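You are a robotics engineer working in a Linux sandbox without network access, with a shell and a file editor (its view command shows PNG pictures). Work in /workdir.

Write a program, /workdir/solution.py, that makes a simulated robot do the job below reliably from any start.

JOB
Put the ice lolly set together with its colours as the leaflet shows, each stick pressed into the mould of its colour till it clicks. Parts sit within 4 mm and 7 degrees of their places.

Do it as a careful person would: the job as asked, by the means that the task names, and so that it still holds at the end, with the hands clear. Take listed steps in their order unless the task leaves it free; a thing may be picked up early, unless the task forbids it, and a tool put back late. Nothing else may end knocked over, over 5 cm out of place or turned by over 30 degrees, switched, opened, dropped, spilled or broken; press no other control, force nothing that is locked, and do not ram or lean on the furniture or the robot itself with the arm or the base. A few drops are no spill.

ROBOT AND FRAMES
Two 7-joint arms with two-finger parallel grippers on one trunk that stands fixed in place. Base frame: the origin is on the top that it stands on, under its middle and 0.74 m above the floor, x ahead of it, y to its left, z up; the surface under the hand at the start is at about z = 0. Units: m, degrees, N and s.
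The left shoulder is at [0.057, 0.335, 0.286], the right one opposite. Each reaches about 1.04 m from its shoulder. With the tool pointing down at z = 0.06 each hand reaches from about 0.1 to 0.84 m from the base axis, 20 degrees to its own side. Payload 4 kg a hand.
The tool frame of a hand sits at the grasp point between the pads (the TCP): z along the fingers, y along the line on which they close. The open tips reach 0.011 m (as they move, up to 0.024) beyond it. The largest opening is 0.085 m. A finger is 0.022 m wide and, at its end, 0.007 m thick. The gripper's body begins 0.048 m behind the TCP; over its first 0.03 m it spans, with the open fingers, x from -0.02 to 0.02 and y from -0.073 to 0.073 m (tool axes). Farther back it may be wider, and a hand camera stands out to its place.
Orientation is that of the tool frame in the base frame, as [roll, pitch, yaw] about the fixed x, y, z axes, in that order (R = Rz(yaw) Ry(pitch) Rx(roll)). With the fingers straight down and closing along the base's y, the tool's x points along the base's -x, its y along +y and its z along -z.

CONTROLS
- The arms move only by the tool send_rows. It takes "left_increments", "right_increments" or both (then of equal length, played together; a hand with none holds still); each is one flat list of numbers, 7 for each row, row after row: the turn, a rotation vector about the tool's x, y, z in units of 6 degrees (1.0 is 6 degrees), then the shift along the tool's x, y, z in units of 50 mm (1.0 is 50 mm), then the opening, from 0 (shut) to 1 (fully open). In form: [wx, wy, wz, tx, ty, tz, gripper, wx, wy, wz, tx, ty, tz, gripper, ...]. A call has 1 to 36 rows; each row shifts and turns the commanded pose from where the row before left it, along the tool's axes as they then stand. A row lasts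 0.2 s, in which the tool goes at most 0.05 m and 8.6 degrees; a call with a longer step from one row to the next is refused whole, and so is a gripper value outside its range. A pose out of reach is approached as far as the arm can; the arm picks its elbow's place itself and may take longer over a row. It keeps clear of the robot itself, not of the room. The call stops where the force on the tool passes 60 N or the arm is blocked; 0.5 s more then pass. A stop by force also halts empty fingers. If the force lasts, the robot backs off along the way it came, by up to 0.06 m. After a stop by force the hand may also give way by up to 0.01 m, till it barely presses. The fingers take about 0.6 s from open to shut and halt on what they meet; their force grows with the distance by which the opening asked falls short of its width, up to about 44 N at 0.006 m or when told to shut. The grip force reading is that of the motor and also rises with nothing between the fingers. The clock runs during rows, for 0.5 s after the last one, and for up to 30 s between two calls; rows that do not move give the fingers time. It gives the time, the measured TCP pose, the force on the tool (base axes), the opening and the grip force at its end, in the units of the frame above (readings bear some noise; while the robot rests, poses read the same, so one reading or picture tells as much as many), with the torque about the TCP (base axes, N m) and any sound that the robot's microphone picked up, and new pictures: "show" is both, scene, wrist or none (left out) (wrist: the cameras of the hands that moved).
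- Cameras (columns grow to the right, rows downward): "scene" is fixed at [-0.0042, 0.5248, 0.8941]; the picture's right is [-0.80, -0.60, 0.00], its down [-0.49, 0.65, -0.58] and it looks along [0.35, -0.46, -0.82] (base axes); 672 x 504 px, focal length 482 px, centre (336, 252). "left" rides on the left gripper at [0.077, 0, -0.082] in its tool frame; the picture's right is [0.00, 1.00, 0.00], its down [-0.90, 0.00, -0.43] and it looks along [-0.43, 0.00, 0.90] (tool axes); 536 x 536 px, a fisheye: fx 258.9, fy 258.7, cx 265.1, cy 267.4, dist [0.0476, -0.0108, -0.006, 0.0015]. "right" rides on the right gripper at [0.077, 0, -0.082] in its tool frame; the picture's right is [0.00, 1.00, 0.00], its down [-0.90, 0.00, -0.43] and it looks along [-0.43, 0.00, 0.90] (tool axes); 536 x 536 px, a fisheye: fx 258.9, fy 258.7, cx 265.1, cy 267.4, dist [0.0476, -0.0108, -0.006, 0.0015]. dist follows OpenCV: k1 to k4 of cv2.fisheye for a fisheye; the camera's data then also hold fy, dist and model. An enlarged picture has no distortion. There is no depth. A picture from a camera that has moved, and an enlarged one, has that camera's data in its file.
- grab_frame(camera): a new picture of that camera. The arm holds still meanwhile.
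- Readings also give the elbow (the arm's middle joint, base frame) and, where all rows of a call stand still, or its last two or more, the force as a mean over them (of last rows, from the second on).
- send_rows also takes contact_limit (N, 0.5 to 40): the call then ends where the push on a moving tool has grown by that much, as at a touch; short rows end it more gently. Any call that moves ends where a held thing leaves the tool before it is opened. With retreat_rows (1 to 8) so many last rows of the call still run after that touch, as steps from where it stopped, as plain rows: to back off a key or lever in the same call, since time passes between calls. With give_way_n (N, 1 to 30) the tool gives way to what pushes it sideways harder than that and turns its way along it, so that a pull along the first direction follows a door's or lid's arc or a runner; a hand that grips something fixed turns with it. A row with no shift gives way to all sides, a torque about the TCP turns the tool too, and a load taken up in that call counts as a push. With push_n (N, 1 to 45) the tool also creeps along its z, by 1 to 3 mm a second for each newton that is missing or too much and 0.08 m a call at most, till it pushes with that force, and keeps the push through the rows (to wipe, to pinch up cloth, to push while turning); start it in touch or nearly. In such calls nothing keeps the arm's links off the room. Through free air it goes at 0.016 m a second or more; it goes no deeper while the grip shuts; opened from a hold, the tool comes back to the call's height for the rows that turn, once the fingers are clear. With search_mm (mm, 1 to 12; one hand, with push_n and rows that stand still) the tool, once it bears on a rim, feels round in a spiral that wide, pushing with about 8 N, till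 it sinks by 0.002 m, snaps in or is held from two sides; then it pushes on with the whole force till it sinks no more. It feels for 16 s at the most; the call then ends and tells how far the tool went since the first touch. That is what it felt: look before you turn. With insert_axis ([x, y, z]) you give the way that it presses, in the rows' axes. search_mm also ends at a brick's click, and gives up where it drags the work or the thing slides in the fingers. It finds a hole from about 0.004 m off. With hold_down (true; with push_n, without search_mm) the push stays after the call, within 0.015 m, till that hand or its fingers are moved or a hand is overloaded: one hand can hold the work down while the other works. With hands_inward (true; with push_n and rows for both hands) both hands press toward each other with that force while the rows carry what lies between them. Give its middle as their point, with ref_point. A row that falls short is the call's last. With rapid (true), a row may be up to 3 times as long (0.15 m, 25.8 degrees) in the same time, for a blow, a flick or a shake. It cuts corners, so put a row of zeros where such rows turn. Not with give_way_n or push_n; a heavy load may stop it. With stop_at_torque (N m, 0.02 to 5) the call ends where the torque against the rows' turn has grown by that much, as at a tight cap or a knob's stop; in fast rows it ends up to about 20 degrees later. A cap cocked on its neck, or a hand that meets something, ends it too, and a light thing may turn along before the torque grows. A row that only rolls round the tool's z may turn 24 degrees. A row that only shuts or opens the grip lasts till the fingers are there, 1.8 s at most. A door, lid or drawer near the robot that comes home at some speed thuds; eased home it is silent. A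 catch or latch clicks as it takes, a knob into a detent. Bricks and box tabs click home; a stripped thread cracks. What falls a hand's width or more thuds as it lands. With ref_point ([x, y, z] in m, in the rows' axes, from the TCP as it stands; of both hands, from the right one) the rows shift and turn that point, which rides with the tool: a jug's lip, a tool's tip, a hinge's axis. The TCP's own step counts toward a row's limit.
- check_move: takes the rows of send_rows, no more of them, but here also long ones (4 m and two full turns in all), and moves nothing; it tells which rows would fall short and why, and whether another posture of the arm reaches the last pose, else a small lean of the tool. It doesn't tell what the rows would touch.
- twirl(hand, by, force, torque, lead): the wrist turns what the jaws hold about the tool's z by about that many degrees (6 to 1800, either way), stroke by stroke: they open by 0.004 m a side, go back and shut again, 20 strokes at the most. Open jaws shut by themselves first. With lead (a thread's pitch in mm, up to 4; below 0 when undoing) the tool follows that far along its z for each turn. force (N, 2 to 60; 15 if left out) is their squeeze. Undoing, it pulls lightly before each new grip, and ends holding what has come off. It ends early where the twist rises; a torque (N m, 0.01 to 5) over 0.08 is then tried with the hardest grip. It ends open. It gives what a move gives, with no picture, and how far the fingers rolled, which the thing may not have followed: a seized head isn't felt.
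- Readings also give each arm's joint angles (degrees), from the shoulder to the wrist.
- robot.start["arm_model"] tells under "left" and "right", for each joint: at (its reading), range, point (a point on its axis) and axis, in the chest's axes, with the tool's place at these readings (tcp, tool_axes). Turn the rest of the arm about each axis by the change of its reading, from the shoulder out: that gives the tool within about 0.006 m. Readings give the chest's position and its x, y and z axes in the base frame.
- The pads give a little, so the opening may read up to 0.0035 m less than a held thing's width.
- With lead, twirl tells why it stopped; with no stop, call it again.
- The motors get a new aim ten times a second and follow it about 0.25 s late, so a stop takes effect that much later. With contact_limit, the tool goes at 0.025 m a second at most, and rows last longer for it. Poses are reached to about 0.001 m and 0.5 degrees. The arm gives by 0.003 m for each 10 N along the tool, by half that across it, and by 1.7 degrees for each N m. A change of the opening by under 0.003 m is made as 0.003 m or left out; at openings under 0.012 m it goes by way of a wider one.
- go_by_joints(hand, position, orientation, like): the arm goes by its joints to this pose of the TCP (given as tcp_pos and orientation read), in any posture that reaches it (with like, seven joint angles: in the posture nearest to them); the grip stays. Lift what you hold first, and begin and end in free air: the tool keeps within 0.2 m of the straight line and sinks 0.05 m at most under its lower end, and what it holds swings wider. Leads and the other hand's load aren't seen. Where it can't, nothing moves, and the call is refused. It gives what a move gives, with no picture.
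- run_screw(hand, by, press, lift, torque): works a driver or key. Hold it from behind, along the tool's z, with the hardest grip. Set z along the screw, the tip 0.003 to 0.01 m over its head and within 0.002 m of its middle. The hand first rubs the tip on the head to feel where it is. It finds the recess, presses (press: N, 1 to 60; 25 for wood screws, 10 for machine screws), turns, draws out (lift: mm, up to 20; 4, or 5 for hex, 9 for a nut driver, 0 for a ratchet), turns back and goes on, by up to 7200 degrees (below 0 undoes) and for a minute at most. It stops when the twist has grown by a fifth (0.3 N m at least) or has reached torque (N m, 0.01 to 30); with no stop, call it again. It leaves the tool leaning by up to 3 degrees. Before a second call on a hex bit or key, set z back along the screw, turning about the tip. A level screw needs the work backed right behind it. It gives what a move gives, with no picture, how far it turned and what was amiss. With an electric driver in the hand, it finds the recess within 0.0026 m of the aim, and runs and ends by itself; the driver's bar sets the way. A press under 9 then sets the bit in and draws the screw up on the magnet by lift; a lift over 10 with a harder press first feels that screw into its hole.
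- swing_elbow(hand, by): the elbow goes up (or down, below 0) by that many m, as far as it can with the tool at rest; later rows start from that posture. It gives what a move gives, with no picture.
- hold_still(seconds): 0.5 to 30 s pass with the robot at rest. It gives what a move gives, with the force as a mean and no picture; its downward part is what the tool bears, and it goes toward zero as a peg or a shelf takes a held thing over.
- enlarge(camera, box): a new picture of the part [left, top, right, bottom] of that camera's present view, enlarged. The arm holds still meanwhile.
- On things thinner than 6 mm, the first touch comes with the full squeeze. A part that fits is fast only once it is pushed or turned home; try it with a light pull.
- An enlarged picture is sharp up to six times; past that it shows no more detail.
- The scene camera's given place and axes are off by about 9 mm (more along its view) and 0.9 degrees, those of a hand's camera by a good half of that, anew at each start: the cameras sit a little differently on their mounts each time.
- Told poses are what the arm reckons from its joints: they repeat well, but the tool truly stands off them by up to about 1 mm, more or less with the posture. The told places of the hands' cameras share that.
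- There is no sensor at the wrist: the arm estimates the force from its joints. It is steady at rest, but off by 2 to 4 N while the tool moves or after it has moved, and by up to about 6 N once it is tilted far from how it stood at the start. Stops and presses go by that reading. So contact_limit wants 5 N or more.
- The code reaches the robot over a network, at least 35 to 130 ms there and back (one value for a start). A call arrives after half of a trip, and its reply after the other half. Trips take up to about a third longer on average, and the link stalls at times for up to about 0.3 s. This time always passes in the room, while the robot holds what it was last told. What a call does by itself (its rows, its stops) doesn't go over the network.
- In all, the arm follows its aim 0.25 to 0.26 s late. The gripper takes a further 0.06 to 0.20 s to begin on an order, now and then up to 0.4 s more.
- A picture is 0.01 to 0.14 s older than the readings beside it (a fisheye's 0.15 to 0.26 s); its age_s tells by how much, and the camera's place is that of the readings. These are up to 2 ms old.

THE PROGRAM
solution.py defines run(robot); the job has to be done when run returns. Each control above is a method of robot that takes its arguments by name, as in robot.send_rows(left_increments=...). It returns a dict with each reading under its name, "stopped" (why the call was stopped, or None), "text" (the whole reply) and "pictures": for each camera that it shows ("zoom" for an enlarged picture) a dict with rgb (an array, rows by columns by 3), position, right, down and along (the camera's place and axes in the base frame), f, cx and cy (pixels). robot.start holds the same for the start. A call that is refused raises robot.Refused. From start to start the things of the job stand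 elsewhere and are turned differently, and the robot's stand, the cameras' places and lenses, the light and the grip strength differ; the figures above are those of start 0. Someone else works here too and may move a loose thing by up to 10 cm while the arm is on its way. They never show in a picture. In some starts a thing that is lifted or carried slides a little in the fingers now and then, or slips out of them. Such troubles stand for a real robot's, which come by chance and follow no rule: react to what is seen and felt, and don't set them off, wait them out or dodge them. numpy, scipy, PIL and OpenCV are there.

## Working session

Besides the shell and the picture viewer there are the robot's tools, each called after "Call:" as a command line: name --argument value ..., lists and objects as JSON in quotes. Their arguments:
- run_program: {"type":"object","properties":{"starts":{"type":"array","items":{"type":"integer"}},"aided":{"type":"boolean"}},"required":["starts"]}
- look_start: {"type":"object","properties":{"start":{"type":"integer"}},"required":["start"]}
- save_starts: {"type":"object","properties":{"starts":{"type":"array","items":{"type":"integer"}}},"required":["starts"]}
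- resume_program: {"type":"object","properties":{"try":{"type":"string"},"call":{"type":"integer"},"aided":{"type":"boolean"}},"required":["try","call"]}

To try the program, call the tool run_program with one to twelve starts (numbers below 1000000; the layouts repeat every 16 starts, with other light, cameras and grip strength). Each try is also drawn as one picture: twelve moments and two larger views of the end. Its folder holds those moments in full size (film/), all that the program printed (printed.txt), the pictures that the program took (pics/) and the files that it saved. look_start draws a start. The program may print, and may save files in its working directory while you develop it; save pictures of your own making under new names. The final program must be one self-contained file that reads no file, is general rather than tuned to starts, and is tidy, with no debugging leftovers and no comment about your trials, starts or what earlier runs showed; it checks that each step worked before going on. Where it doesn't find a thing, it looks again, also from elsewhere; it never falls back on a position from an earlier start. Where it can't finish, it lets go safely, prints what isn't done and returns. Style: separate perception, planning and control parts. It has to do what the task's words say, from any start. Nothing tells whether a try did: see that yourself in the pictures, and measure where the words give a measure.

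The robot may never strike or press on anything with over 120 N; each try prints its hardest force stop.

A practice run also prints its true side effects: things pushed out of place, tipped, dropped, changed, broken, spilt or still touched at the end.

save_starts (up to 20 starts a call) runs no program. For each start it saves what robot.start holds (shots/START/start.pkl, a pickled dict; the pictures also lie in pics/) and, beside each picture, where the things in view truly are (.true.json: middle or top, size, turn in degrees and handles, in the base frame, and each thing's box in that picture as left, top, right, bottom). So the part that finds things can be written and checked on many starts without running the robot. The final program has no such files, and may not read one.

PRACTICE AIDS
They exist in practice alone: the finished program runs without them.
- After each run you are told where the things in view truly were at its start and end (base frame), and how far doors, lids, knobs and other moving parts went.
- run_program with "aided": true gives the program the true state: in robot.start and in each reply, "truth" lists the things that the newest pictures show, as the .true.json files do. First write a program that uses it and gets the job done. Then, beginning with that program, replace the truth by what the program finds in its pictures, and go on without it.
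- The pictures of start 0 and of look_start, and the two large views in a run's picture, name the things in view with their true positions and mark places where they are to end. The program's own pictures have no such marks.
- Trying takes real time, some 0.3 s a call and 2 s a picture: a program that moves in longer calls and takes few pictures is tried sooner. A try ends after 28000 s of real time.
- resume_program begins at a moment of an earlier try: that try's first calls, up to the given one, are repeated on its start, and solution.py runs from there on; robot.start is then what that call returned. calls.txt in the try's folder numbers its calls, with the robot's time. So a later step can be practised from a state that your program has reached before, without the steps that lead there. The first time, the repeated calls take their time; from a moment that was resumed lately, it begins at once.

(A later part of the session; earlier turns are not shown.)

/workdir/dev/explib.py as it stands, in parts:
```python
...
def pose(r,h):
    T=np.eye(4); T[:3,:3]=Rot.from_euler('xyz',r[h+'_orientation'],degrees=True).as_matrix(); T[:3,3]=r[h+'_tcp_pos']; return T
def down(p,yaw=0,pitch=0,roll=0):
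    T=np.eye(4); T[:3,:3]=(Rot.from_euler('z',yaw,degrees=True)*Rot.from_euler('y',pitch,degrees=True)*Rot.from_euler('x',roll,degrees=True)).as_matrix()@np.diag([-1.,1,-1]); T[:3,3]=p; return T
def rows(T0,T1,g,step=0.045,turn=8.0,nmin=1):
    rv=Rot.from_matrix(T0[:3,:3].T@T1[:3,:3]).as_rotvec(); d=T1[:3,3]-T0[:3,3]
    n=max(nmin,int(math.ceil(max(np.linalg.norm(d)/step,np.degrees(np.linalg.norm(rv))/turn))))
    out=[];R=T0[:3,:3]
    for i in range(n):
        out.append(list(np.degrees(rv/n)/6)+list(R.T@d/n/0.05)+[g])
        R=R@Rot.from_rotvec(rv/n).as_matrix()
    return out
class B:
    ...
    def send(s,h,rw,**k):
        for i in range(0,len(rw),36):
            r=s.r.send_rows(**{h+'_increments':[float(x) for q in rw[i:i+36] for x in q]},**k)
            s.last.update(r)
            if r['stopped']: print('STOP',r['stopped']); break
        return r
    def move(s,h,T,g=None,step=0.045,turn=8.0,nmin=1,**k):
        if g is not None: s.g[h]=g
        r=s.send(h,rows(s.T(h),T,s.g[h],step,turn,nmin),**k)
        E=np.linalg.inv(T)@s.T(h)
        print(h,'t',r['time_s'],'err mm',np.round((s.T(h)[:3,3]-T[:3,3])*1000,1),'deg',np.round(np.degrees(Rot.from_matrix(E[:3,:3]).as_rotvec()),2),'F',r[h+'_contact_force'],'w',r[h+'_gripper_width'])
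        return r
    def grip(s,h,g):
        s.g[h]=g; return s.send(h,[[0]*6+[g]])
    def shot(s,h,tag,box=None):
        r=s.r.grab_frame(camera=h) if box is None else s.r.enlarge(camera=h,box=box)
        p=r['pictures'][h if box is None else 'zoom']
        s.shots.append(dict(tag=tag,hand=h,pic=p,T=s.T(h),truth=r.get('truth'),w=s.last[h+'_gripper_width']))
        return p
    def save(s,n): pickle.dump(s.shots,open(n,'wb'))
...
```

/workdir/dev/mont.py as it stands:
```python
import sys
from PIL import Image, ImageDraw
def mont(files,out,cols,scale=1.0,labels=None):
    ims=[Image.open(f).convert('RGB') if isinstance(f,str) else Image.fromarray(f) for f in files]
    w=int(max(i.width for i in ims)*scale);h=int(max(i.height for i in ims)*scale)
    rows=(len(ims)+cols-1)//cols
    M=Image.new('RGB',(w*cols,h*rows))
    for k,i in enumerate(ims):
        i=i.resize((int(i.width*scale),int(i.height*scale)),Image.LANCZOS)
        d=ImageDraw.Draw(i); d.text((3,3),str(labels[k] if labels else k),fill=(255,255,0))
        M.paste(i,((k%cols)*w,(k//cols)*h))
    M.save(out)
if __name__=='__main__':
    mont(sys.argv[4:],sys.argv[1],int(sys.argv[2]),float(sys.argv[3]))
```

View /workdir/view/a.png

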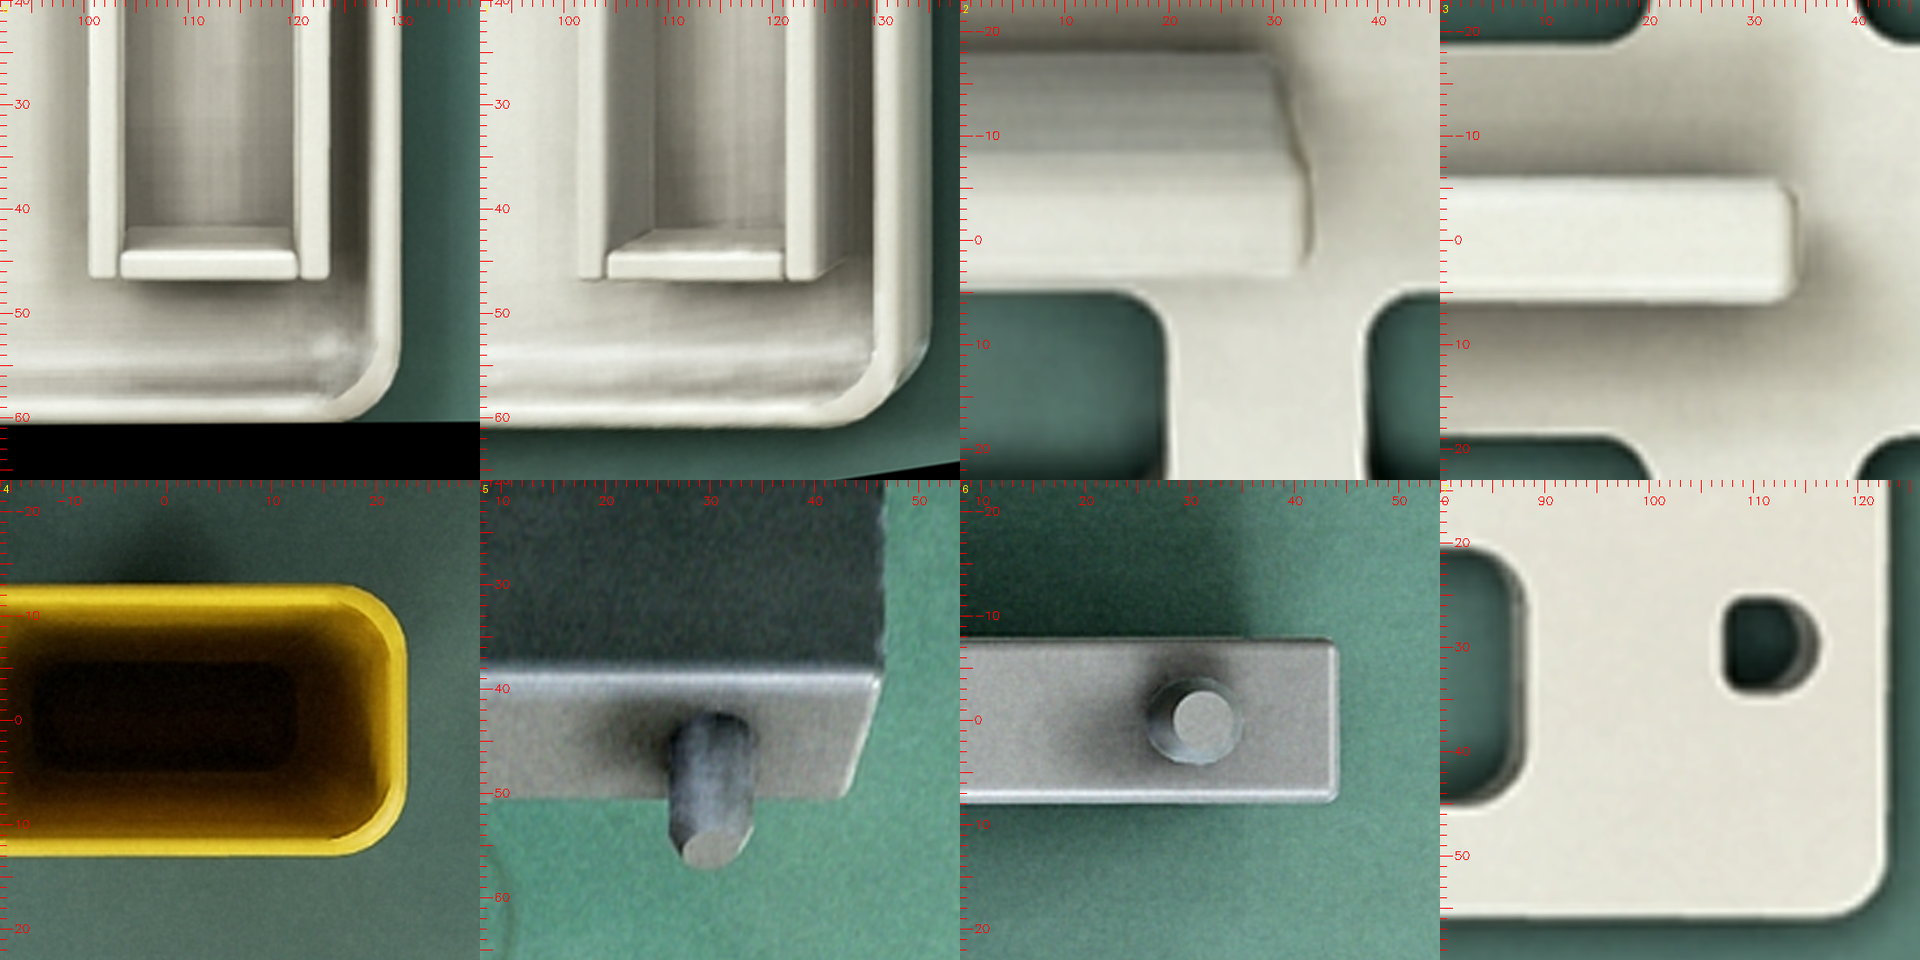

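```bash
cd /workdir; cat dev/explib.py > solution.py; cat >> solution.py <<'E'
def run(robot):
    b=B(robot)
    h='right'
    T=down([0.35,-0.2,0.15],20)
    def rep(tag):
        E=np.linalg.inv(T)@b.T(h)
        print(tag,b.last['time_s'],'tool mm',np.round(E[:3,3]*1000,1),'deg',np.round(np.degrees(Rot.from_matrix(E[:3,:3]).as_rotvec()),2),b.last[h+'_contact_force'],b.last[h+'_joint angles'])
    b.move(h,T); rep('a')
    for i in range(2): b.send(h,[[0]*6+[1]]); rep('zero')
    b.last.update(robot.hold_still(seconds=2)); rep('hold')
    for i in range(5): b.send(h,[[0,0,0,.3/50,0,0,1]]); rep('x+.3')
    for i in range(5): b.send(h,[[0,0,0,-.3/50,0,0,1]]); rep('x-.3')
    for i in range(4): b.send(h,[[0,0,0,0,.5/50,0,1]]); rep('y+.5')
    for i in range(4): b.send(h,[[0,0,0,0,-.5/50,0,1]]); rep('y-.5')
    for i in range(4): b.send(h,[[0,0,.2/6,0,0,0,1]]); rep('rz+.2')
    for i in range(4): b.send(h,[[0,0,-.2/6,0,0,0,1]]); rep('rz-.2')
    for i in range(3): b.send(h,[[0,.2/6,0,0,0,0,1]]); rep('ry+.2')
    for i in range(3): b.send(h,[[0,-.2/6,0,0,0,0,1]]); rep('ry-.2')
    for i in range(4): b.send(h,[[0,0,0,0,0,5/50,1]]); rep('z+5')
    for i in range(4): b.send(h,[[0,0,0,0,0,-5/50,1]]); rep('z-5')
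    b.send(h,[[0,0,0,0,0,1/50,1]]*20); rep('z+20 slow')
    b.send(h,[[0,0,0,0,0,-1/50,1]]*20); rep('z-20 slow')
    for g in [0.5,0.3,0.2,0.1,0,0.4]:
        r=b.grip(h,g); print(g,r['time_s'],r[h+'_gripper_width'],r[h+'_grasp_force']); b.shot(h,'g')
    print(robot.check_move(right_increments=[float(x) for q in rows(b.T(h),down([1.05,0.22,0.06],90),1,.2,100) for x in q])['text'])
    print(robot.check_move(right_increments=[float(x) for q in rows(b.T(h),down([0.3,-0.2,0.2],-170),1,.2,100) for x in q])['text'])
    print(robot.check_move(right_increments=[float(x) for q in rows(b.T(h),b.T('left'),1,.1,100) for x in q])['text'])
    print(robot.check_move(right_increments=[float(x) for q in rows(b.T(h),down([0.0,0.0,0.2],0),1,.05,100) for x in q])['text'])
    b.save('shots_g.pkl')
E
```

```text
(no output)
```

Call:
run_program --starts '[2]'

```text
start 2: the program ran to its end; ended at 57 s after 62 calls; force stops 0; side effects: none; picture: runs/005_start2/film.png
truly, at the start (base frame, m): lolly stand base middle [0.311, 0.02, 0.008], turned -90.0 degrees; stand end middle [0.339, 0.327, 0.028], turned 132.0 degrees; stand end middle [0.537, 0.043, 0.028], turned 52.0 degrees; mould rack middle [0.254, -0.257, 0.014], turned 18.0 degrees; red lolly mould middle [0.156, 0.092, 0.04], turned 117.0 degrees; orange lolly mould middle [0.424, 0.367, 0.04], turned -5.0 degrees; yellow lolly mould middle [0.462, 0.091, 0.04], turned 99.0 degrees; green lolly mould middle [0.556, 0.15, 0.04], turned 142.0 degrees; blue lolly mould middle [0.59, -0.068, 0.04], turned -89.0 degrees; purple lolly mould middle [0.453, 0.313, 0.04], turned 81.0 degrees; red lolly stick middle [0.571, -0.278, 0.018], turned 130.0 degrees; orange lolly stick middle [0.593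, -0.385, 0.018], turned -41.0 degrees; yellow lolly stick middle [0.58, -0.163, 0.018], turned -166.0 degrees; green lolly stick middle [0.437, -0.06, 0.018], turned -139.0 degrees; blue lolly stick middle [0.394, -0.407, 0.018], turned 124.0 degrees; purple lolly stick middle [0.441, -0.255, 0.052], turned -90.0 degrees
truly, at the end (base frame, m): lolly stand base middle [0.311, 0.02, 0.008], turned -90.0 degrees; stand end middle [0.339, 0.327, 0.028], turned 132.0 degrees; stand end middle [0.537, 0.043, 0.028], turned 52.0 degrees; mould rack middle [0.254, -0.257, 0.014], turned 18.0 degrees; red lolly mould middle [0.156, 0.092, 0.04], turned 117.0 degrees; orange lolly mould middle [0.424, 0.367, 0.04], turned -5.0 degrees; yellow lolly mould middle [0.462, 0.091, 0.04], turned 99.0 degrees; green lolly mould middle [0.556, 0.15, 0.04], turned 142.0 degrees; blue lolly mould middle [0.59, -0.068, 0.04], turned -89.0 degrees; purple lolly mould middle [0.453, 0.313, 0.04], turned 81.0 degrees; red lolly stick middle [0.571, -0.278, 0.018], turned 130.0 degrees; orange lolly stick middle [0.593, -0.385, 0.018], turned -41.0 degrees; yellow lolly stick middle [0.58, -0.163, 0.018], turned -166.0 degrees; green lolly stick middle [0.437, -0.06, 0.018], turned -139.0 degrees; blue lolly stick middle [0.394, -0.407, 0.018], turned 124.0 degrees; purple lolly stick middle [0.441, -0.255, 0.052], turned -90.0 degrees
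7 -0.2] [1.1, 0.3, 0.3] [-24.9, 31.9, -68.4, 121.0, 37.6, 53.4, 135.0]
ry-.2 31.1 tool mm [-0.2  0.3  0.3] deg [ 0.1  0.7 -0.2] [1.1, 0.3, 0.3] [-24.9, 31.9, -68.4, 121.0, 37.6, 53.4, 135.0]
ry-.2 31.9 tool mm [-0.1  0.2  0.3] deg [ 0.1  0.2 -0.2] [0.9, 0.2, 0.7] [-25.2, 31.6, -68.6, 121.5, 37.8, 52.8, 134.9]
ry-.2 32.7 tool mm [-0.1  0.4  0.3] deg [ 0.1  0.2 -0.2] [0.9, 0.2, 0.8] [-25.2, 31.6, -68.6, 121.5, 37.8, 52.8, 134.9]
z+5 33.5 tool mm [-0.1  0.2  5.1] deg [ 0.   0.2 -0.2] [0.7, 0.4, 3.6] [-24.6, 32.1, -67.8, 121.8, 38.5, 52.1, 134.3]
z+5 34.4 tool mm [-0.3 -0.  10.5] deg [ 0.1  0.3 -0.2] [0.6, -1.2, 2.7] [-23.8, 32.6, -66.9, 122.3, 39.3, 51.3, 133.6]
z+5 35.2 tool mm [-0.1  0.3 15. ] deg [ 0.1  0.2 -0.2] [0.7, -0.8, 2.4] [-23.3, 32.9, -66.2, 122.8, 40.1, 50.5, 132.9]
z+5 36.0 tool mm [ 0.4  0.  20.4] deg [ 0.1  0.3 -0.2] [0.6, -1.3, 2.0] [-22.6, 33.4, -65.3, 123.3, 40.9, 49.7, 132.2]
z-5 36.9 tool mm [ 0.2  0.4 14.9] deg [ 0.1  0.2 -0.2] [0.1, 0.0, 1.2] [-23.3, 32.8, -66.2, 122.9, 40.1, 50.4, 132.8]
z-5 37.7 tool mm [-0.3 -0.  10.2] deg [ 0.1  0.2 -0.2] [0.4, 0.8, 1.2] [-23.9, 32.5, -67.0, 122.3, 39.3, 51.2, 133.6]
z-5 38.5 tool mm [-0.2  0.3  4.9] deg [ 0.1  0.2 -0.2] [-0.7, 0.7, 1.0] [-24.6, 32.0, -67.9, 121.9, 38.5, 52.0, 134.2]
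z-5 39.4 tool mm [0.1 0.1 0.4] deg [ 0.1  0.2 -0.2] [-1.3, -0.2, 0.5] [-25.2, 31.6, -68.6, 121.5, 37.8, 52.7, 134.8]
z+20 slow 44.0 tool mm [ 0.4 -0.1 20.4] deg [ 0.1  0.3 -0.2] [0.6, -0.2, 1.9] [-22.6, 33.4, -65.3, 123.3, 41.0, 49.7, 132.1]
z-20 slow 48.6 tool mm [-0.  -0.2 -0.1] deg [ 0.1  0.2 -0.2] [0.1, 0.8, -1.2] [-25.4, 31.6, -68.7, 121.4, 37.8, 52.8, 134.9]
0.5 49.9 0.0425 0.1
0.3 51.2 0.0252 0.1
0.2 52.4 0.0173 0.0
0.1 53.6 0.0088 0.1
0 54.7 0.0 24.9
0.4 55.9 0.034 0.0
right hand would fall short: row 3, 4, 5 (row 3: joint 7 at its end (1 is at the shoulder); short by 0.142 m and 12.0 degrees; no clear posture reaches the last pose from here)
right hand would fall short: row 2 (row 2: joint 6, 7 at its end (1 is at the shoulder); short by 0.03 m and 74.0 degrees; another posture of the arm reaches the last pose)
right hand would fall short: row 4 (row 4: the arm would meet the other arm; short by 0.091 m and 5.0 degrees; no clear posture reaches the last pose from here; it does with the tool turned by [21.0, 21.0, 0.0] degrees about the base axes)
right hand would fall short: row 8, 9 (row 8: the arm would meet the robot's body; short by 0.011 m and 1.0 degrees; no clear posture reaches the last pose from here)
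```

```bash
cd /workdir; cat runs/005*/printed.txt
```

```text
right t 1.8 err mm [-0.5 -0.5 -0.1] deg [ 0.1  0.2 -0.2] F [-0.4, -1.0, 1.9] w 0.0851
a 1.8 tool mm [ 0.6 -0.3  0.1] deg [ 0.1  0.2 -0.2] [-0.4, -1.0, 1.9] [-25.3, 31.5, -68.6, 121.6, 37.7, 52.7, 135.0]
zero 2.6 tool mm [ 0.1 -0.4  0. ] deg [ 0.   0.2 -0.2] [-0.5, -1.0, 2.0] [-25.4, 31.5, -68.6, 121.5, 37.7, 52.8, 135.0]
zero 3.4 tool mm [ 0.1 -0.4  0. ] deg [ 0.1  0.2 -0.2] [-0.5, -1.0, 2.0] [-25.4, 31.5, -68.6, 121.5, 37.7, 52.8, 135.0]
hold 6.0 tool mm [ 0.1 -0.4  0. ] deg [ 0.1  0.2 -0.2] [-0.5, -1.0, 2.0] [-25.4, 31.5, -68.6, 121.5, 37.7, 52.8, 135.0]
x+.3 6.9 tool mm [ 0.1 -0.4  0. ] deg [ 0.1  0.2 -0.2] [-0.5, -1.0, 2.0] [-25.4, 31.5, -68.6, 121.5, 37.7, 52.8, 135.0]
x+.3 7.7 tool mm [ 0.1 -0.4  0. ] deg [ 0.1  0.2 -0.2] [-0.5, -1.0, 1.9] [-25.4, 31.5, -68.6, 121.5, 37.7, 52.8, 135.0]
x+.3 8.5 tool mm [ 0.1 -0.4  0. ] deg [ 0.1  0.2 -0.2] [-0.5, -1.0, 2.0] [-25.4, 31.5, -68.6, 121.5, 37.7, 52.8, 135.0]
x+.3 9.4 tool mm [ 1.3 -0.6  0. ] deg [ 0.1  0.2 -0.2] [-0.6, -0.6, 1.9] [-25.6, 31.4, -68.7, 121.7, 37.7, 52.7, 135.0]
x+.3 10.2 tool mm [ 1.2 -0.5  0. ] deg [ 0.1  0.2 -0.2] [-0.6, -0.6, 1.9] [-25.5, 31.4, -68.7, 121.7, 37.7, 52.7, 135.0]
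x-.3 11.0 tool mm [ 1.2 -0.5  0. ] deg [ 0.1  0.2 -0.2] [-0.6, -0.6, 1.9] [-25.5, 31.4, -68.7, 121.7, 37.7, 52.7, 135.0]
x-.3 11.9 tool mm [ 1.2 -0.5  0. ] deg [ 0.1  0.2 -0.2] [-0.6, -0.6, 1.9] [-25.5, 31.4, -68.7, 121.7, 37.7, 52.7, 135.0]
x-.3 12.7 tool mm [ 0.1 -0.4  0. ] deg [ 0.1  0.2 -0.2] [-0.6, -1.5, 1.5] [-25.4, 31.5, -68.6, 121.5, 37.7, 52.8, 135.0]
x-.3 13.6 tool mm [ 0.3 -0.4  0.1] deg [ 0.1  0.2 -0.2] [-0.6, -1.5, 1.5] [-25.4, 31.5, -68.6, 121.5, 37.7, 52.8, 135.0]
x-.3 14.4 tool mm [ 0.2 -0.5  0. ] deg [ 0.1  0.2 -0.2] [-0.6, -1.4, 1.5] [-25.4, 31.5, -68.6, 121.5, 37.7, 52.8, 135.0]
y+.5 15.2 tool mm [0.3 0.9 0.1] deg [ 0.1  0.2 -0.2] [-0.6, -1.7, 1.6] [-25.2, 31.5, -68.6, 121.5, 37.7, 52.7, 134.8]
y+.5 16.1 tool mm [0.3 0.7 0.1] deg [ 0.1  0.2 -0.2] [-0.6, -1.7, 1.6] [-25.2, 31.5, -68.6, 121.5, 37.7, 52.7, 134.9]
y+.5 16.9 tool mm [-0.3  1.4  0. ] deg [ 0.1  0.2 -0.2] [-1.3, -0.6, 0.9] [-25.0, 31.6, -68.5, 121.4, 37.7, 52.8, 134.8]
y+.5 17.7 tool mm [0.2 2.2 0.3] deg [ 0.1  0.2 -0.2] [-1.9, -0.6, 1.2] [-24.8, 31.5, -68.5, 121.5, 37.7, 52.7, 134.6]
y-.5 18.6 tool mm [-0.2  1.1  0.1] deg [ 0.1  0.2 -0.2] [-1.0, 0.5, 0.4] [-25.1, 31.5, -68.6, 121.5, 37.7, 52.8, 134.8]
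y-.5 19.4 tool mm [-0.1  1.2  0.1] deg [ 0.1  0.2 -0.2] [-0.9, 0.5, 0.5] [-25.1, 31.6, -68.6, 121.5, 37.7, 52.8, 134.8]
y-.5 20.2 tool mm [-0.2  0.2  0.1] deg [ 0.1  0.2 -0.2] [-1.2, 0.5, 1.0] [-25.3, 31.6, -68.6, 121.5, 37.7, 52.8, 134.9]
y-.5 21.1 tool mm [-0.2  0.3  0.2] deg [ 0.1  0.2 -0.2] [-1.2, 0.5, 0.9] [-25.2, 31.6, -68.6, 121.5, 37.7, 52.8, 134.9]
rz+.2 21.9 tool mm [-0.2  0.3  0.2] deg [ 0.1  0.2 -0.2] [-1.2, 0.5, 1.0] [-25.2, 31.6, -68.6, 121.5, 37.7, 52.8, 134.9]
rz+.2 22.7 tool mm [-0.1  0.4  0.2] deg [0.1 0.2 0.3] [-0.8, 0.4, 0.7] [-25.2, 31.5, -68.4, 121.5, 37.6, 52.7, 134.5]
rz+.2 23.6 tool mm [-0.2  0.3  0.2] deg [0.1 0.2 0.3] [-0.8, 0.3, 0.7] [-25.2, 31.5, -68.4, 121.5, 37.6, 52.7, 134.5]
rz+.2 24.4 tool mm [-0.1  0.4  0.2] deg [0.1 0.2 0.8] [-0.5, 0.8, 0.8] [-25.1, 31.4, -68.3, 121.5, 37.5, 52.6, 134.2]
rz-.2 25.2 tool mm [-0.2  0.3  0.2] deg [0.1 0.2 0.8] [-0.6, 0.8, 0.8] [-25.1, 31.4, -68.3, 121.5, 37.5, 52.6, 134.2]
rz-.2 26.1 tool mm [-0.1  0.3  0.2] deg [0.1 0.2 0.3] [0.0, 0.7, 0.3] [-25.2, 31.5, -68.4, 121.5, 37.6, 52.7, 134.5]
rz-.2 26.9 tool mm [-0.1  0.4  0.3] deg [0.1 0.2 0.3] [0.0, 0.7, 0.3] [-25.2, 31.5, -68.4, 121.5, 37.6, 52.7, 134.5]
rz-.2 27.7 tool mm [-0.2  0.2  0.2] deg [ 0.1  0.2 -0.2] [0.0, 1.0, 0.6] [-25.2, 31.6, -68.6, 121.5, 37.8, 52.8, 134.9]
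ry+.2 28.6 tool mm [-0.1  0.4  0.3] deg [ 0.1  0.2 -0.2] [0.0, 0.9, 0.6] [-25.2, 31.6, -68.6, 121.5, 37.8, 52.8, 134.9]
ry+.2 29.4 tool mm [-0.1  0.4  0.2] deg [ 0.1  0.2 -0.2] [0.0, 1.0, 0.6] [-25.2, 31.6, -68.6, 121.5, 37.8, 52.8, 134.9]
ry+.2 30.2 tool mm [-0.5  0.5  0.2] deg [ 0.1  0.7 -0.2] [1.1, 0.3, 0.3] [-24.9, 31.9, -68.4, 121.0, 37.6, 53.4, 135.0]
ry-.2 31.1 tool mm [-0.2  0.3  0.3] deg [ 0.1  0.7 -0.2] [1.1, 0.3, 0.3] [-24.9, 31.9, -68.4, 121.0, 37.6, 53.4, 135.0]
ry-.2 31.9 tool mm [-0.1  0.2  0.3] deg [ 0.1  0.2 -0.2] [0.9, 0.2, 0.7] [-25.2, 31.6, -68.6, 121.5, 37.8, 52.8, 134.9]
ry-.2 32.7 tool mm [-0.1  0.4  0.3] deg [ 0.1  0.2 -0.2] [0.9, 0.2, 0.8] [-25.2, 31.6, -68.6, 121.5, 37.8, 52.8, 134.9]
z+5 33.5 tool mm [-0.1  0.2  5.1] deg [ 0.   0.2 -0.2] [0.7, 0.4, 3.6] [-24.6, 32.1, -67.8, 121.8, 38.5, 52.1, 134.3]
z+5 34.4 tool mm [-0.3 -0.  10.5] deg [ 0.1  0.3 -0.2] [0.6, -1.2, 2.7] [-23.8, 32.6, -66.9, 122.3, 39.3, 51.3, 133.6]
z+5 35.2 tool mm [-0.1  0.3 15. ] deg [ 0.1  0.2 -0.2] [0.7, -0.8, 2.4] [-23.3, 32.9, -66.2, 122.8, 40.1, 50.5, 132.9]
z+5 36.0 tool mm [ 0.4  0.  20.4] deg [ 0.1  0.3 -0.2] [0.6, -1.3, 2.0] [-22.6, 33.4, -65.3, 123.3, 40.9, 49.7, 132.2]
z-5 36.9 tool mm [ 0.2  0.4 14.9] deg [ 0.1  0.2 -0.2] [0.1, 0.0, 1.2] [-23.3, 32.8, -66.2, 122.9, 40.1, 50.4, 132.8]
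z-5 37.7 tool mm [-0.3 -0.  10.2] deg [ 0.1  0.2 -0.2] [0.4, 0.8, 1.2] [-23.9, 32.5, -67.0, 122.3, 39.3, 51.2, 133.6]
z-5 38.5 tool mm [-0.2  0.3  4.9] deg [ 0.1  0.2 -0.2] [-0.7, 0.7, 1.0] [-24.6, 32.0, -67.9, 121.9, 38.5, 52.0, 134.2]
z-5 39.4 tool mm [0.1 0.1 0.4] deg [ 0.1  0.2 -0.2] [-1.3, -0.2, 0.5] [-25.2, 31.6, -68.6, 121.5, 37.8, 52.7, 134.8]
z+20 slow 44.0 tool mm [ 0.4 -0.1 20.4] deg [ 0.1  0.3 -0.2] [0.6, -0.2, 1.9] [-22.6, 33.4, -65.3, 123.3, 41.0, 49.7, 132.1]
z-20 slow 48.6 tool mm [-0.  -0.2 -0.1] deg [ 0.1  0.2 -0.2] [0.1, 0.8, -1.2] [-25.4, 31.6, -68.7, 121.4, 37.8, 52.8, 134.9]
0.5 49.9 0.0425 0.1
0.3 51.2 0.0252 0.1
0.2 52.4 0.0173 0.0
0.1 53.6 0.0088 0.1
0 54.7 0.0 24.9
0.4 55.9 0.034 0.0
right hand would fall short: row 3, 4, 5 (row 3: joint 7 at its end (1 is at the shoulder); short by 0.142 m and 12.0 degrees; no clear posture reaches the last pose from here)
right hand would fall short: row 2 (row 2: joint 6, 7 at its end (1 is at the shoulder); short by 0.03 m and 74.0 degrees; another posture of the arm reaches the last pose)
right hand would fall short: row 4 (row 4: the arm would meet the other arm; short by 0.091 m and 5.0 degrees; no clear posture reaches the last pose from here; it does with the tool turned by [21.0, 21.0, 0.0] degrees about the base axes)
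right hand would fall short: row 8, 9 (row 8: the arm would meet the robot's body; short by 0.011 m and 1.0 degrees; no clear posture reaches the last pose from here)
```

```bash
cd /workdir; cat >> dev/explib.py <<'E'
def say(r,h,tag=''):
    t=[l for l in r['text'].split('\n') if not l.startswith(('left','right','chest','time_s')) or 'went' in l]
    print(' ',tag,r['time_s'],r[h+'_tcp_pos'],r[h+'_orientation'],'F',r[h+'_contact_force'],'M',r[h+'_wrist_torque'],'w',r[h+'_gripper_width'],r[h+'_grasp_force'],t)
def tru(b,h,name):
    r=b.r.grab_frame(camera='scene')
    print('   truth',[(t['name'],t['centre'],t['yaw'],t['tilt']) for t in r['truth'] if name in t['name']])
    return [t for t in r['truth'] if name in t['name']]
E
cat dev/explib.py > solution.py; cat >> solution.py <<'E'
def run(robot):
    b=B(robot)
    B0=np.array([.3112,.020,0]); 
    def pick(h,p,yaw,g,shut=0):
        b.move(h,down([p[0],p[1],0.17],yaw),g); b.move(h,down(p,yaw),step=.03); say(b.grip(h,shut),h,'grip')
        b.move(h,down([p[0],p[1],0.2],yaw),step=.03); b.shot(h,'held'); b.shot(h,'held',[168,250,368,450])
    def put(h,p,yaw,above,g,name,push=15):
        b.move(h,down([p[0],p[1],0.2],yaw)); b.move(h,down([p[0],p[1],p[2]+above],yaw),step=.03); b.shot(h,'pre',[168,230,368,430])
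        r=b.move(h,down([p[0],p[1],p[2]-.006],yaw),step=.003,contact_limit=6); say(r,h,'touch'); tru(b,h,name)
        if r[h+'_tcp_pos'][2]>p[2]+.003:
            r=b.send(h,[[0]*6+[b.g[h]]]*2,push_n=push,search_mm=4); say(r,h,'search')
        else:
            r=b.send(h,[[0]*6+[b.g[h]]]*10,push_n=push); say(r,h,'push')
        tru(b,h,name); b.shot(h,'in',[168,230,368,430])
        say(b.grip(h,g),h,'open'); T=b.T(h); T[2,3]=.2; b.move(h,T,step=.03); tru(b,h,name)
    b.move('left',down([.34,.33,.25],42))
    pick('right',[.537,.043,.03],-38,.5); put('right',[.3112,.02-.112,.033],0,.02,.4,'end')
    b.move('right',down([.3,-.3,.25],18))
    pick('left',[.339,.327,.03],42,.5); put('left',[.3112,.02+.112,.033],0,.02,.4,'end')
    b.move('left',down([.34,.4,.25],0))
    pick('right',[.2545,-.2575,.0245],18,.4); put('right',[.3112,.02,.0245+.048],90,.018,.35,'rack')
    b.move('right',down([.3,-.3,.25],0))
    pick('left',[.453,.313,.068],81,.55); put('left',[.3112-.033,.02-.066,.071],90,.06,.42,'purple lolly m',push=5)
    b.move('left',down([.34,.4,.25],0))
    pick('right',[.441,-.255,.087],90,.4); put('right',[.3112-.033,.02-.066,.083+.025],90,.065,.3,'purple lolly s',push=25)
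    b.shot('right','end')
    b.save('shots_m.pkl')
E
```

```text
(no output)
```

Call:
run_program --starts '[2]' --aided true

```text
start 2: the program ran to its end; ended at 151 s after 91 calls; force stops 0; side effects: none; picture: runs/006_start2/film.png
truly, at the start (base frame, m): lolly stand base middle [0.311, 0.02, 0.008], turned -90.0 degrees; stand end middle [0.339, 0.327, 0.028], turned 132.0 degrees; stand end middle [0.537, 0.043, 0.028], turned 52.0 degrees; mould rack middle [0.254, -0.257, 0.014], turned 18.0 degrees; red lolly mould middle [0.156, 0.092, 0.04], turned 117.0 degrees; orange lolly mould middle [0.424, 0.367, 0.04], turned -5.0 degrees; yellow lolly mould middle [0.462, 0.091, 0.04], turned 99.0 degrees; green lolly mould middle [0.556, 0.15, 0.04], turned 142.0 degrees; blue lolly mould middle [0.59, -0.068, 0.04], turned -89.0 degrees; purple lolly mould middle [0.453, 0.313, 0.04], turned 81.0 degrees; red lolly stick middle [0.571, -0.278, 0.018], turned 130.0 degrees; orange lolly stick middle [0.593, -0.385, 0.018], turned -41.0 degrees; yellow lolly stick middle [0.58, -0.163, 0.018], turned -166.0 degrees; green lolly stick middle [0.437, -0.06, 0.018], turned -139.0 degrees; blue lolly stick middle [0.394, -0.407, 0.018], turned 124.0 degrees; purple lolly stick middle [0.441, -0.255, 0.052], turned -90.0 degrees
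truly, at the end (base frame, m): lolly stand base middle [0.31, 0.019, 0.008], turned -90.0 degrees; stand end middle [0.31, 0.131, 0.033], turned 90.0 degrees; stand end middle [0.309, -0.093, 0.033], turned 90.0 degrees; mould rack middle [0.254, -0.257, 0.014], turned 18.0 degrees; red lolly mould middle [0.156, 0.092, 0.04], turned 117.0 degrees; orange lolly mould middle [0.424, 0.367, 0.04], turned -5.0 degrees; yellow lolly mould middle [0.462, 0.091, 0.04], turned 99.0 degrees; green lolly mould middle [0.556, 0.15, 0.04], turned 142.0 degrees; blue lolly mould middle [0.59, -0.068, 0.04], turned -89.0 degrees; purple lolly mould middle [0.279, -0.046, 0.045], turned 90.0 degrees; red lolly stick middle [0.571, -0.278, 0.018], turned 130.0 degrees; yellow lolly stick middle [0.58, -0.163, 0.018], turned -166.0 degrees; green lolly stick middle [0.437, -0.06, 0.018], turned -139.0 degrees; purple lolly stick middle [0.441, -0.255, 0.052], turned -90.0 degrees; draining block middle [0.47, -0.255, 0.031], turned -90.0 degrees; long fruit board middle [0.47, 0.57, 0.008], turned -91.0 degrees
3, -0.1] w 0.0256
  touch 117.2 [0.2783, -0.0453, 0.073] [-180.0, 0.2, -90.1] F [0.4, 3.3, -0.1] M [-0.54, -0.09, 0.13] w 0.0256 29.6 ["stopped in row 22 (left hand): the force on the tool changed by as much as was asked; the commanded pose now lies on the row's line, as far along as the tool got"]
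   truth [('purple lolly mould', [0.277, -0.046, 0.045], 90.0, 1)]
  push 120.0 [0.2785, -0.0458, 0.0729] [-180.0, 0.2, -90.1] F [0.0, 4.0, 4.1] M [-0.5, -0.11, 0.13] w 0.0256 30.0 []
   truth [('purple lolly mould', [0.277, -0.046, 0.045], 90.0, 1)]
  open 121.9 [0.2785, -0.0458, 0.0729] [-180.0, 0.2, -90.1] F [0.5, 3.3, -0.4] M [-0.56, -0.09, 0.09] w 0.036 0.0 []
left t 123.7 err mm [ 0.4  1.1 -2.5] deg [-0.  0.  0.] F [-0.5, 0.3, -1.7] w 0.036
   truth [('purple lolly mould', [0.277, -0.046, 0.045], 90.0, 0)]
left t 127.3 err mm [-1.3  0.3 -0.9] deg [ 0.2 -0.1 -0.1] F [0.0, 0.3, 0.7] w 0.036
right t 130.4 err mm [-10.8  -2.2   5.7] deg [0.  0.  6.1] F [-0.9, -1.5, 1.7] w 0.034
right t 131.3 err mm [-9.9 -1.2 78.6] deg [0.19 0.11 5.6 ] F [-0.4, 0.3, 1.5] w 0.034
  grip 132.5 [0.4311, -0.2565, 0.1655] [-179.9, -0.1, -95.7] F [-0.4, 0.3, 1.6] M [-0.32, 0.03, 0.02] w 0.0 25.2 []
right t 133.4 err mm [-10.1  -0.6 -32.4] deg [0.19 0.11 5.7 ] F [0.4, 0.6, 0.5] w 0.0
right t 135.6 err mm [-0.9 -0.4  0. ] deg [ 0.2 -0.1  0.1] F [0.5, -0.1, 0.3] w 0.0
right t 136.4 err mm [-0.6 -0.5 -0.1] deg [ 0.  -0.  -0.4] F [-0.5, -0.1, 1.2] w 0.0
STOP stopped in row 24 (right hand): the force on the tool changed by as much as was asked; the commanded pose now lies on the row's line, as far along as the tool got
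right t 142.5 err mm [0.3 0.2 0.9] deg [0.1 0.  0.1] F [-0.4, 0.8, 1.1] w 0.0
  touch 142.5 [0.2785, -0.0458, 0.1029] [-179.9, 0.0, -90.1] F [-0.4, 0.8, 1.1] M [-0.35, -0.11, -0.01] w 0.0 24.9 ["stopped in row 24 (right hand): the force on the tool changed by as much as was asked; the commanded pose now lies on the row's line, as far along as the tool got"]
   truth [('purple lolly stick', [0.441, -0.255, 0.052], -90.0, 0)]
  push 145.3 [0.28, -0.0448, 0.102] [-179.3, 0.1, -90.2] F [0.9, -2.7, 23.6] M [-0.38, -0.29, -0.09] w 0.0 24.8 []
   truth [('purple lolly stick', [0.441, -0.255, 0.052], -90.0, 0)]
  open 148.7 [0.2799, -0.0448, 0.103] [-179.3, 0.0, -90.2] F [0.9, 1.1, 1.7] M [-0.45, 0.12, -0.02] w 0.0281 0.1 []
right t 150.3 err mm [ -0.8  -1.3 -11.7] deg [-0.6 -0.  -0. ] F [-0.7, 0.4, -1.4] w 0.0256
   truth [('purple lolly stick', [0.441, -0.255, 0.052], -90.0, 0)]
```

```bash
cd /workdir; grep -v "err mm" runs/006*/printed.txt | cut -c1-420
```

```text
  grip 6.8 [0.5371, 0.0432, 0.0294] [179.8, 0.1, 141.9] F [-1.4, -1.2, -0.7] M [-0.1, -0.22, -0.03] w 0.016 31.4 []
STOP stopped in row 7 (right hand): the force on the tool changed by as much as was asked; the commanded pose now lies on the row's line, as far along as the tool got
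  touch 15.5 [0.3108, -0.0915, 0.0393] [-180.0, 0.2, 179.8] F [-0.7, -0.1, 2.9] M [-0.24, -0.07, 0.0] w 0.016 30.8 ["stopped in row 7 (right hand): the force on the tool changed by as much as was asked; the commanded pose now lies on the row's line, as far along as the tool got"]
   truth [('stand end', [0.339, 0.327, 0.028], 132.0, 0), ('stand end', [0.311, -0.092, 0.038], 90.0, 0)]
  search 32.9 [0.3104, -0.0922, 0.0394] [-179.9, 0.1, -179.8] F [-2.7, -1.6, 10.4] M [-0.28, 0.0, -0.18] w 0.016 31.2 ['the right tool went since the first touch: [-0.0005, -0.0007, 0.0]']
   truth [('stand end', [0.339, 0.327, 0.028], 132.0, 0), ('stand end', [0.31, -0.092, 0.038], 90.0, 0)]
  open 35.3 [0.3094, -0.0926, 0.039] [-179.9, 0.1, -179.9] F [1.1, -1.1, 2.1] M [-0.08, 0.16, -0.12] w 0.034 0.0 []
   truth [('stand end', [0.339, 0.327, 0.028], 132.0, 0), ('stand end', [0.31, -0.092, 0.033], 89.0, 0)]
  grip 43.5 [0.3398, 0.3275, 0.0302] [-180.0, 0.1, -137.8] F [-0.3, 0.9, 0.6] M [-0.27, -0.07, 0.08] w 0.016 31.0 []
STOP stopped in row 6 (left hand): the force on the tool changed by as much as was asked; the commanded pose now lies on the row's line, as far along as the tool got
  touch 51.0 [0.3119, 0.1321, 0.0431] [180.0, 0.0, 179.9] F [0.6, 1.4, -1.5] M [-0.34, -0.1, 0.14] w 0.016 30.5 ["stopped in row 6 (left hand): the force on the tool changed by as much as was asked; the commanded pose now lies on the row's line, as far along as the tool got"]
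   truth [('stand end', [0.311, 0.131, 0.041], 90.0, 0), ('stand end', [0.31, -0.092, 0.033], 90.0, 0)]
  search 68.6 [0.3118, 0.1326, 0.0392] [179.8, 0.2, -179.4] F [0.2, -0.7, 8.6] M [-0.22, -0.01, -0.05] w 0.016 31.4 ['the left tool went since the first touch: [-0.0003, 0.0001, 0.0]']
   truth [('stand end', [0.311, 0.132, 0.037], 90.0, 0), ('stand end', [0.309, -0.093, 0.033], 90.0, 0)]
  open 70.3 [0.3117, 0.1325, 0.0392] [179.8, 0.1, -179.4] F [0.5, 0.3, 0.3] M [-0.15, 0.02, 0.24] w 0.0337 0.1 []
   truth [('stand end', [0.31, 0.131, 0.033], 90.0, 0), ('stand end', [0.309, -0.093, 0.033], 90.0, 0)]
  grip 81.3 [0.2564, -0.256, 0.0818] [179.9, -0.1, -162.0] F [-0.9, -0.1, 0.8] M [-0.16, -0.17, -0.06] w 0.0 25.2 []
  touch 89.7 [0.3116, 0.0204, 0.0663] [180.0, 0.1, -90.2] F [0.2, 1.2, 2.8] M [-0.36, 0.06, -0.09] w 0.0 24.7 []
   truth [('mould rack', [0.254, -0.257, 0.014], 18.0, 0)]
  push 92.5 [0.3112, 0.0202, 0.0337] [180.0, 0.1, -90.2] F [0.7, 1.5, 3.0] M [-0.49, 0.25, -0.11] w 0.0 25.1 []
   truth [('mould rack', [0.254, -0.257, 0.014], 18.0, 0)]
  open 94.0 [0.3112, 0.0202, 0.0338] [180.0, 0.1, -90.2] F [0.7, 1.5, 2.9] M [-0.51, 0.26, -0.11] w 0.0301 0.1 []
   truth [('mould rack', [0.254, -0.257, 0.014], 18.0, 0)]
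  grip 105.8 [0.4535, 0.3129, 0.0679] [179.9, 0.2, -98.8] F [1.0, 2.3, -0.7] M [-0.35, 0.15, 0.2] w 0.0256 30.5 []
STOP stopped in row 22 (left hand): the force on the tool changed by as much as was asked; the commanded pose now lies on the row's line, as far along as the tool got
  touch 117.2 [0.2783, -0.0453, 0.073] [-180.0, 0.2, -90.1] F [0.4, 3.3, -0.1] M [-0.54, -0.09, 0.13] w 0.0256 29.6 ["stopped in row 22 (left hand): the force on the tool changed by as much as was asked; the commanded pose now lies on the row's line, as far along as the tool got"]
   truth [('purple lolly mould', [0.277, -0.046, 0.045], 90.0, 1)]
  push 120.0 [0.2785, -0.0458, 0.0729] [-180.0, 0.2, -90.1] F [0.0, 4.0, 4.1] M [-0.5, -0.11, 0.13] w 0.0256 30.0 []
   truth [('purple lolly mould', [0.277, -0.046, 0.045], 90.0, 1)]
  open 121.9 [0.2785, -0.0458, 0.0729] [-180.0, 0.2, -90.1] F [0.5, 3.3, -0.4] M [-0.56, -0.09, 0.09] w 0.036 0.0 []
   truth [('purple lolly mould', [0.277, -0.046, 0.045], 90.0, 0)]
  grip 132.5 [0.4311, -0.2565, 0.1655] [-179.9, -0.1, -95.7] F [-0.4, 0.3, 1.6] M [-0.32, 0.03, 0.02] w 0.0 25.2 []
STOP stopped in row 24 (right hand): the force on the tool changed by as much as was asked; the commanded pose now lies on the row's line, as far along as the tool got
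  touch 142.5 [0.2785, -0.0458, 0.1029] [-179.9, 0.0, -90.1] F [-0.4, 0.8, 1.1] M [-0.35, -0.11, -0.01] w 0.0 24.9 ["stopped in row 24 (right hand): the force on the tool changed by as much as was asked; the commanded pose now lies on the row's line, as far along as the tool got"]
   truth [('purple lolly stick', [0.441, -0.255, 0.052], -90.0, 0)]
  push 145.3 [0.28, -0.0448, 0.102] [-179.3, 0.1, -90.2] F [0.9, -2.7, 23.6] M [-0.38, -0.29, -0.09] w 0.0 24.8 []
   truth [('purple lolly stick', [0.441, -0.255, 0.052], -90.0, 0)]
  open 148.7 [0.2799, -0.0448, 0.103] [-179.3, 0.0, -90.2] F [0.9, 1.1, 1.7] M [-0.45, 0.12, -0.02] w 0.0281 0.1 []
   truth [('purple lolly stick', [0.441, -0.255, 0.052], -90.0, 0)]
```

```bash
cd /workdir; grep "err mm" runs/006*/printed.txt | cut -c1-120 | sed -n '16,30p;34,44p'; cat > /tmp/v.py <<'E'
import pickle,sys
sys.path.insert(0,'dev')
from mont import mont
S=pickle.load(open('runs/006_start2/shots_m.pkl','rb'))
idx=[0,1,2,3,12,13,14,15]
mont([S[i]['pic']['rgb'] for i in idx],'view/a.png',4,0.85,[str(i)+S[i]['tag'] for i in idx])
E
python3 /tmp/v.py
```

```text
left t 72.1 err mm [-1.1  0.9 -3.6] deg [ 0.  -0.1  0.5] F [2.3, 1.0, -1.0] w 0.034
left t 76.6 err mm [ 1.  -0.4 -0.8] deg [ 0.2  0.3 -0. ] F [1.3, 1.8, -0.8] w 0.034
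right t 77.8 err mm [-0.1 -0.2 -0.1] deg [ 0.3  0.3 -0. ] F [-0.8, -0.9, 1.6] w 0.034
right t 80.1 err mm [ 1.8  1.5 57.2] deg [-0.2  0.1  0. ] F [-0.9, -0.1, 0.8] w 0.034
right t 82.8 err mm [-0.4 -0.1  0.7] deg [-0.2 -0.1 -0. ] F [-0.3, 1.7, 0.4] w 0.0
right t 85.7 err mm [ 0.  -0.2 -1.3] deg [ 0.   0.3 -0. ] F [0.1, -1.3, 0.6] w 0.0
right t 87.1 err mm [-0.2 -0.1  0.1] deg [-0.1  0.  -0.3] F [-1.3, 0.6, 2.5] w 0.0
right t 89.7 err mm [ 0.4  0.4 -0.2] deg [ 0.  -0.1  0.2] F [0.2, 1.2, 2.8] w 0.0
right t 95.8 err mm [-0.4 -0.4 -0.3] deg [ 0.  -0.1  0. ] F [-0.2, 1.2, -1.7] w 0.0301
right t 99.1 err mm [-0.6  0.2 -0.6] deg [-0.1 -0.1  0.1] F [-0.7, -0.6, 1.5] w 0.0301
left t 102.7 err mm [-0.1  0.8  0.4] deg [ 0.  -0.2  0.2] F [0.2, 3.0, -1.2] w 0.0468
left t 104.5 err mm [0.5 0.1 0.1] deg [-0.1 -0.2 -0.3] F [1.1, 2.3, -0.7] w 0.0468
left t 108.2 err mm [ 1.1 -0.4  0.5] deg [-0.   0.3  0.1] F [1.8, 0.7, -0.6] w 0.0256
left t 110.8 err mm [-1.   0.3 -2.2] deg [ 0.3  0.2 -0. ] F [-0.3, 1.3, 1.0] w 0.0256
left t 112.1 err mm [0.3 0.7 0.2] deg [ 0.  -0.2  0.1] F [0.6, 2.9, -0.6] w 0.0256
right t 130.4 err mm [-10.8  -2.2   5.7] deg [0.  0.  6.1] F [-0.9, -1.5, 1.7] w 0.034
right t 131.3 err mm [-9.9 -1.2 78.6] deg [0.19 0.11 5.6 ] F [-0.4, 0.3, 1.5] w 0.034
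right t 133.4 err mm [-10.1  -0.6 -32.4] deg [0.19 0.11 5.7 ] F [0.4, 0.6, 0.5] w 0.0
right t 135.6 err mm [-0.9 -0.4  0. ] deg [ 0.2 -0.1  0.1] F [0.5, -0.1, 0.3] w 0.0
right t 136.4 err mm [-0.6 -0.5 -0.1] deg [ 0.  -0.  -0.4] F [-0.5, -0.1, 1.2] w 0.0
right t 142.5 err mm [0.3 0.2 0.9] deg [0.1 0.  0.1] F [-0.4, 0.8, 1.1] w 0.0
right t 150.3 err mm [ -0.8  -1.3 -11.7] deg [-0.6 -0.  -0. ] F [-0.7, 0.4, -1.4] w 0.0256
```

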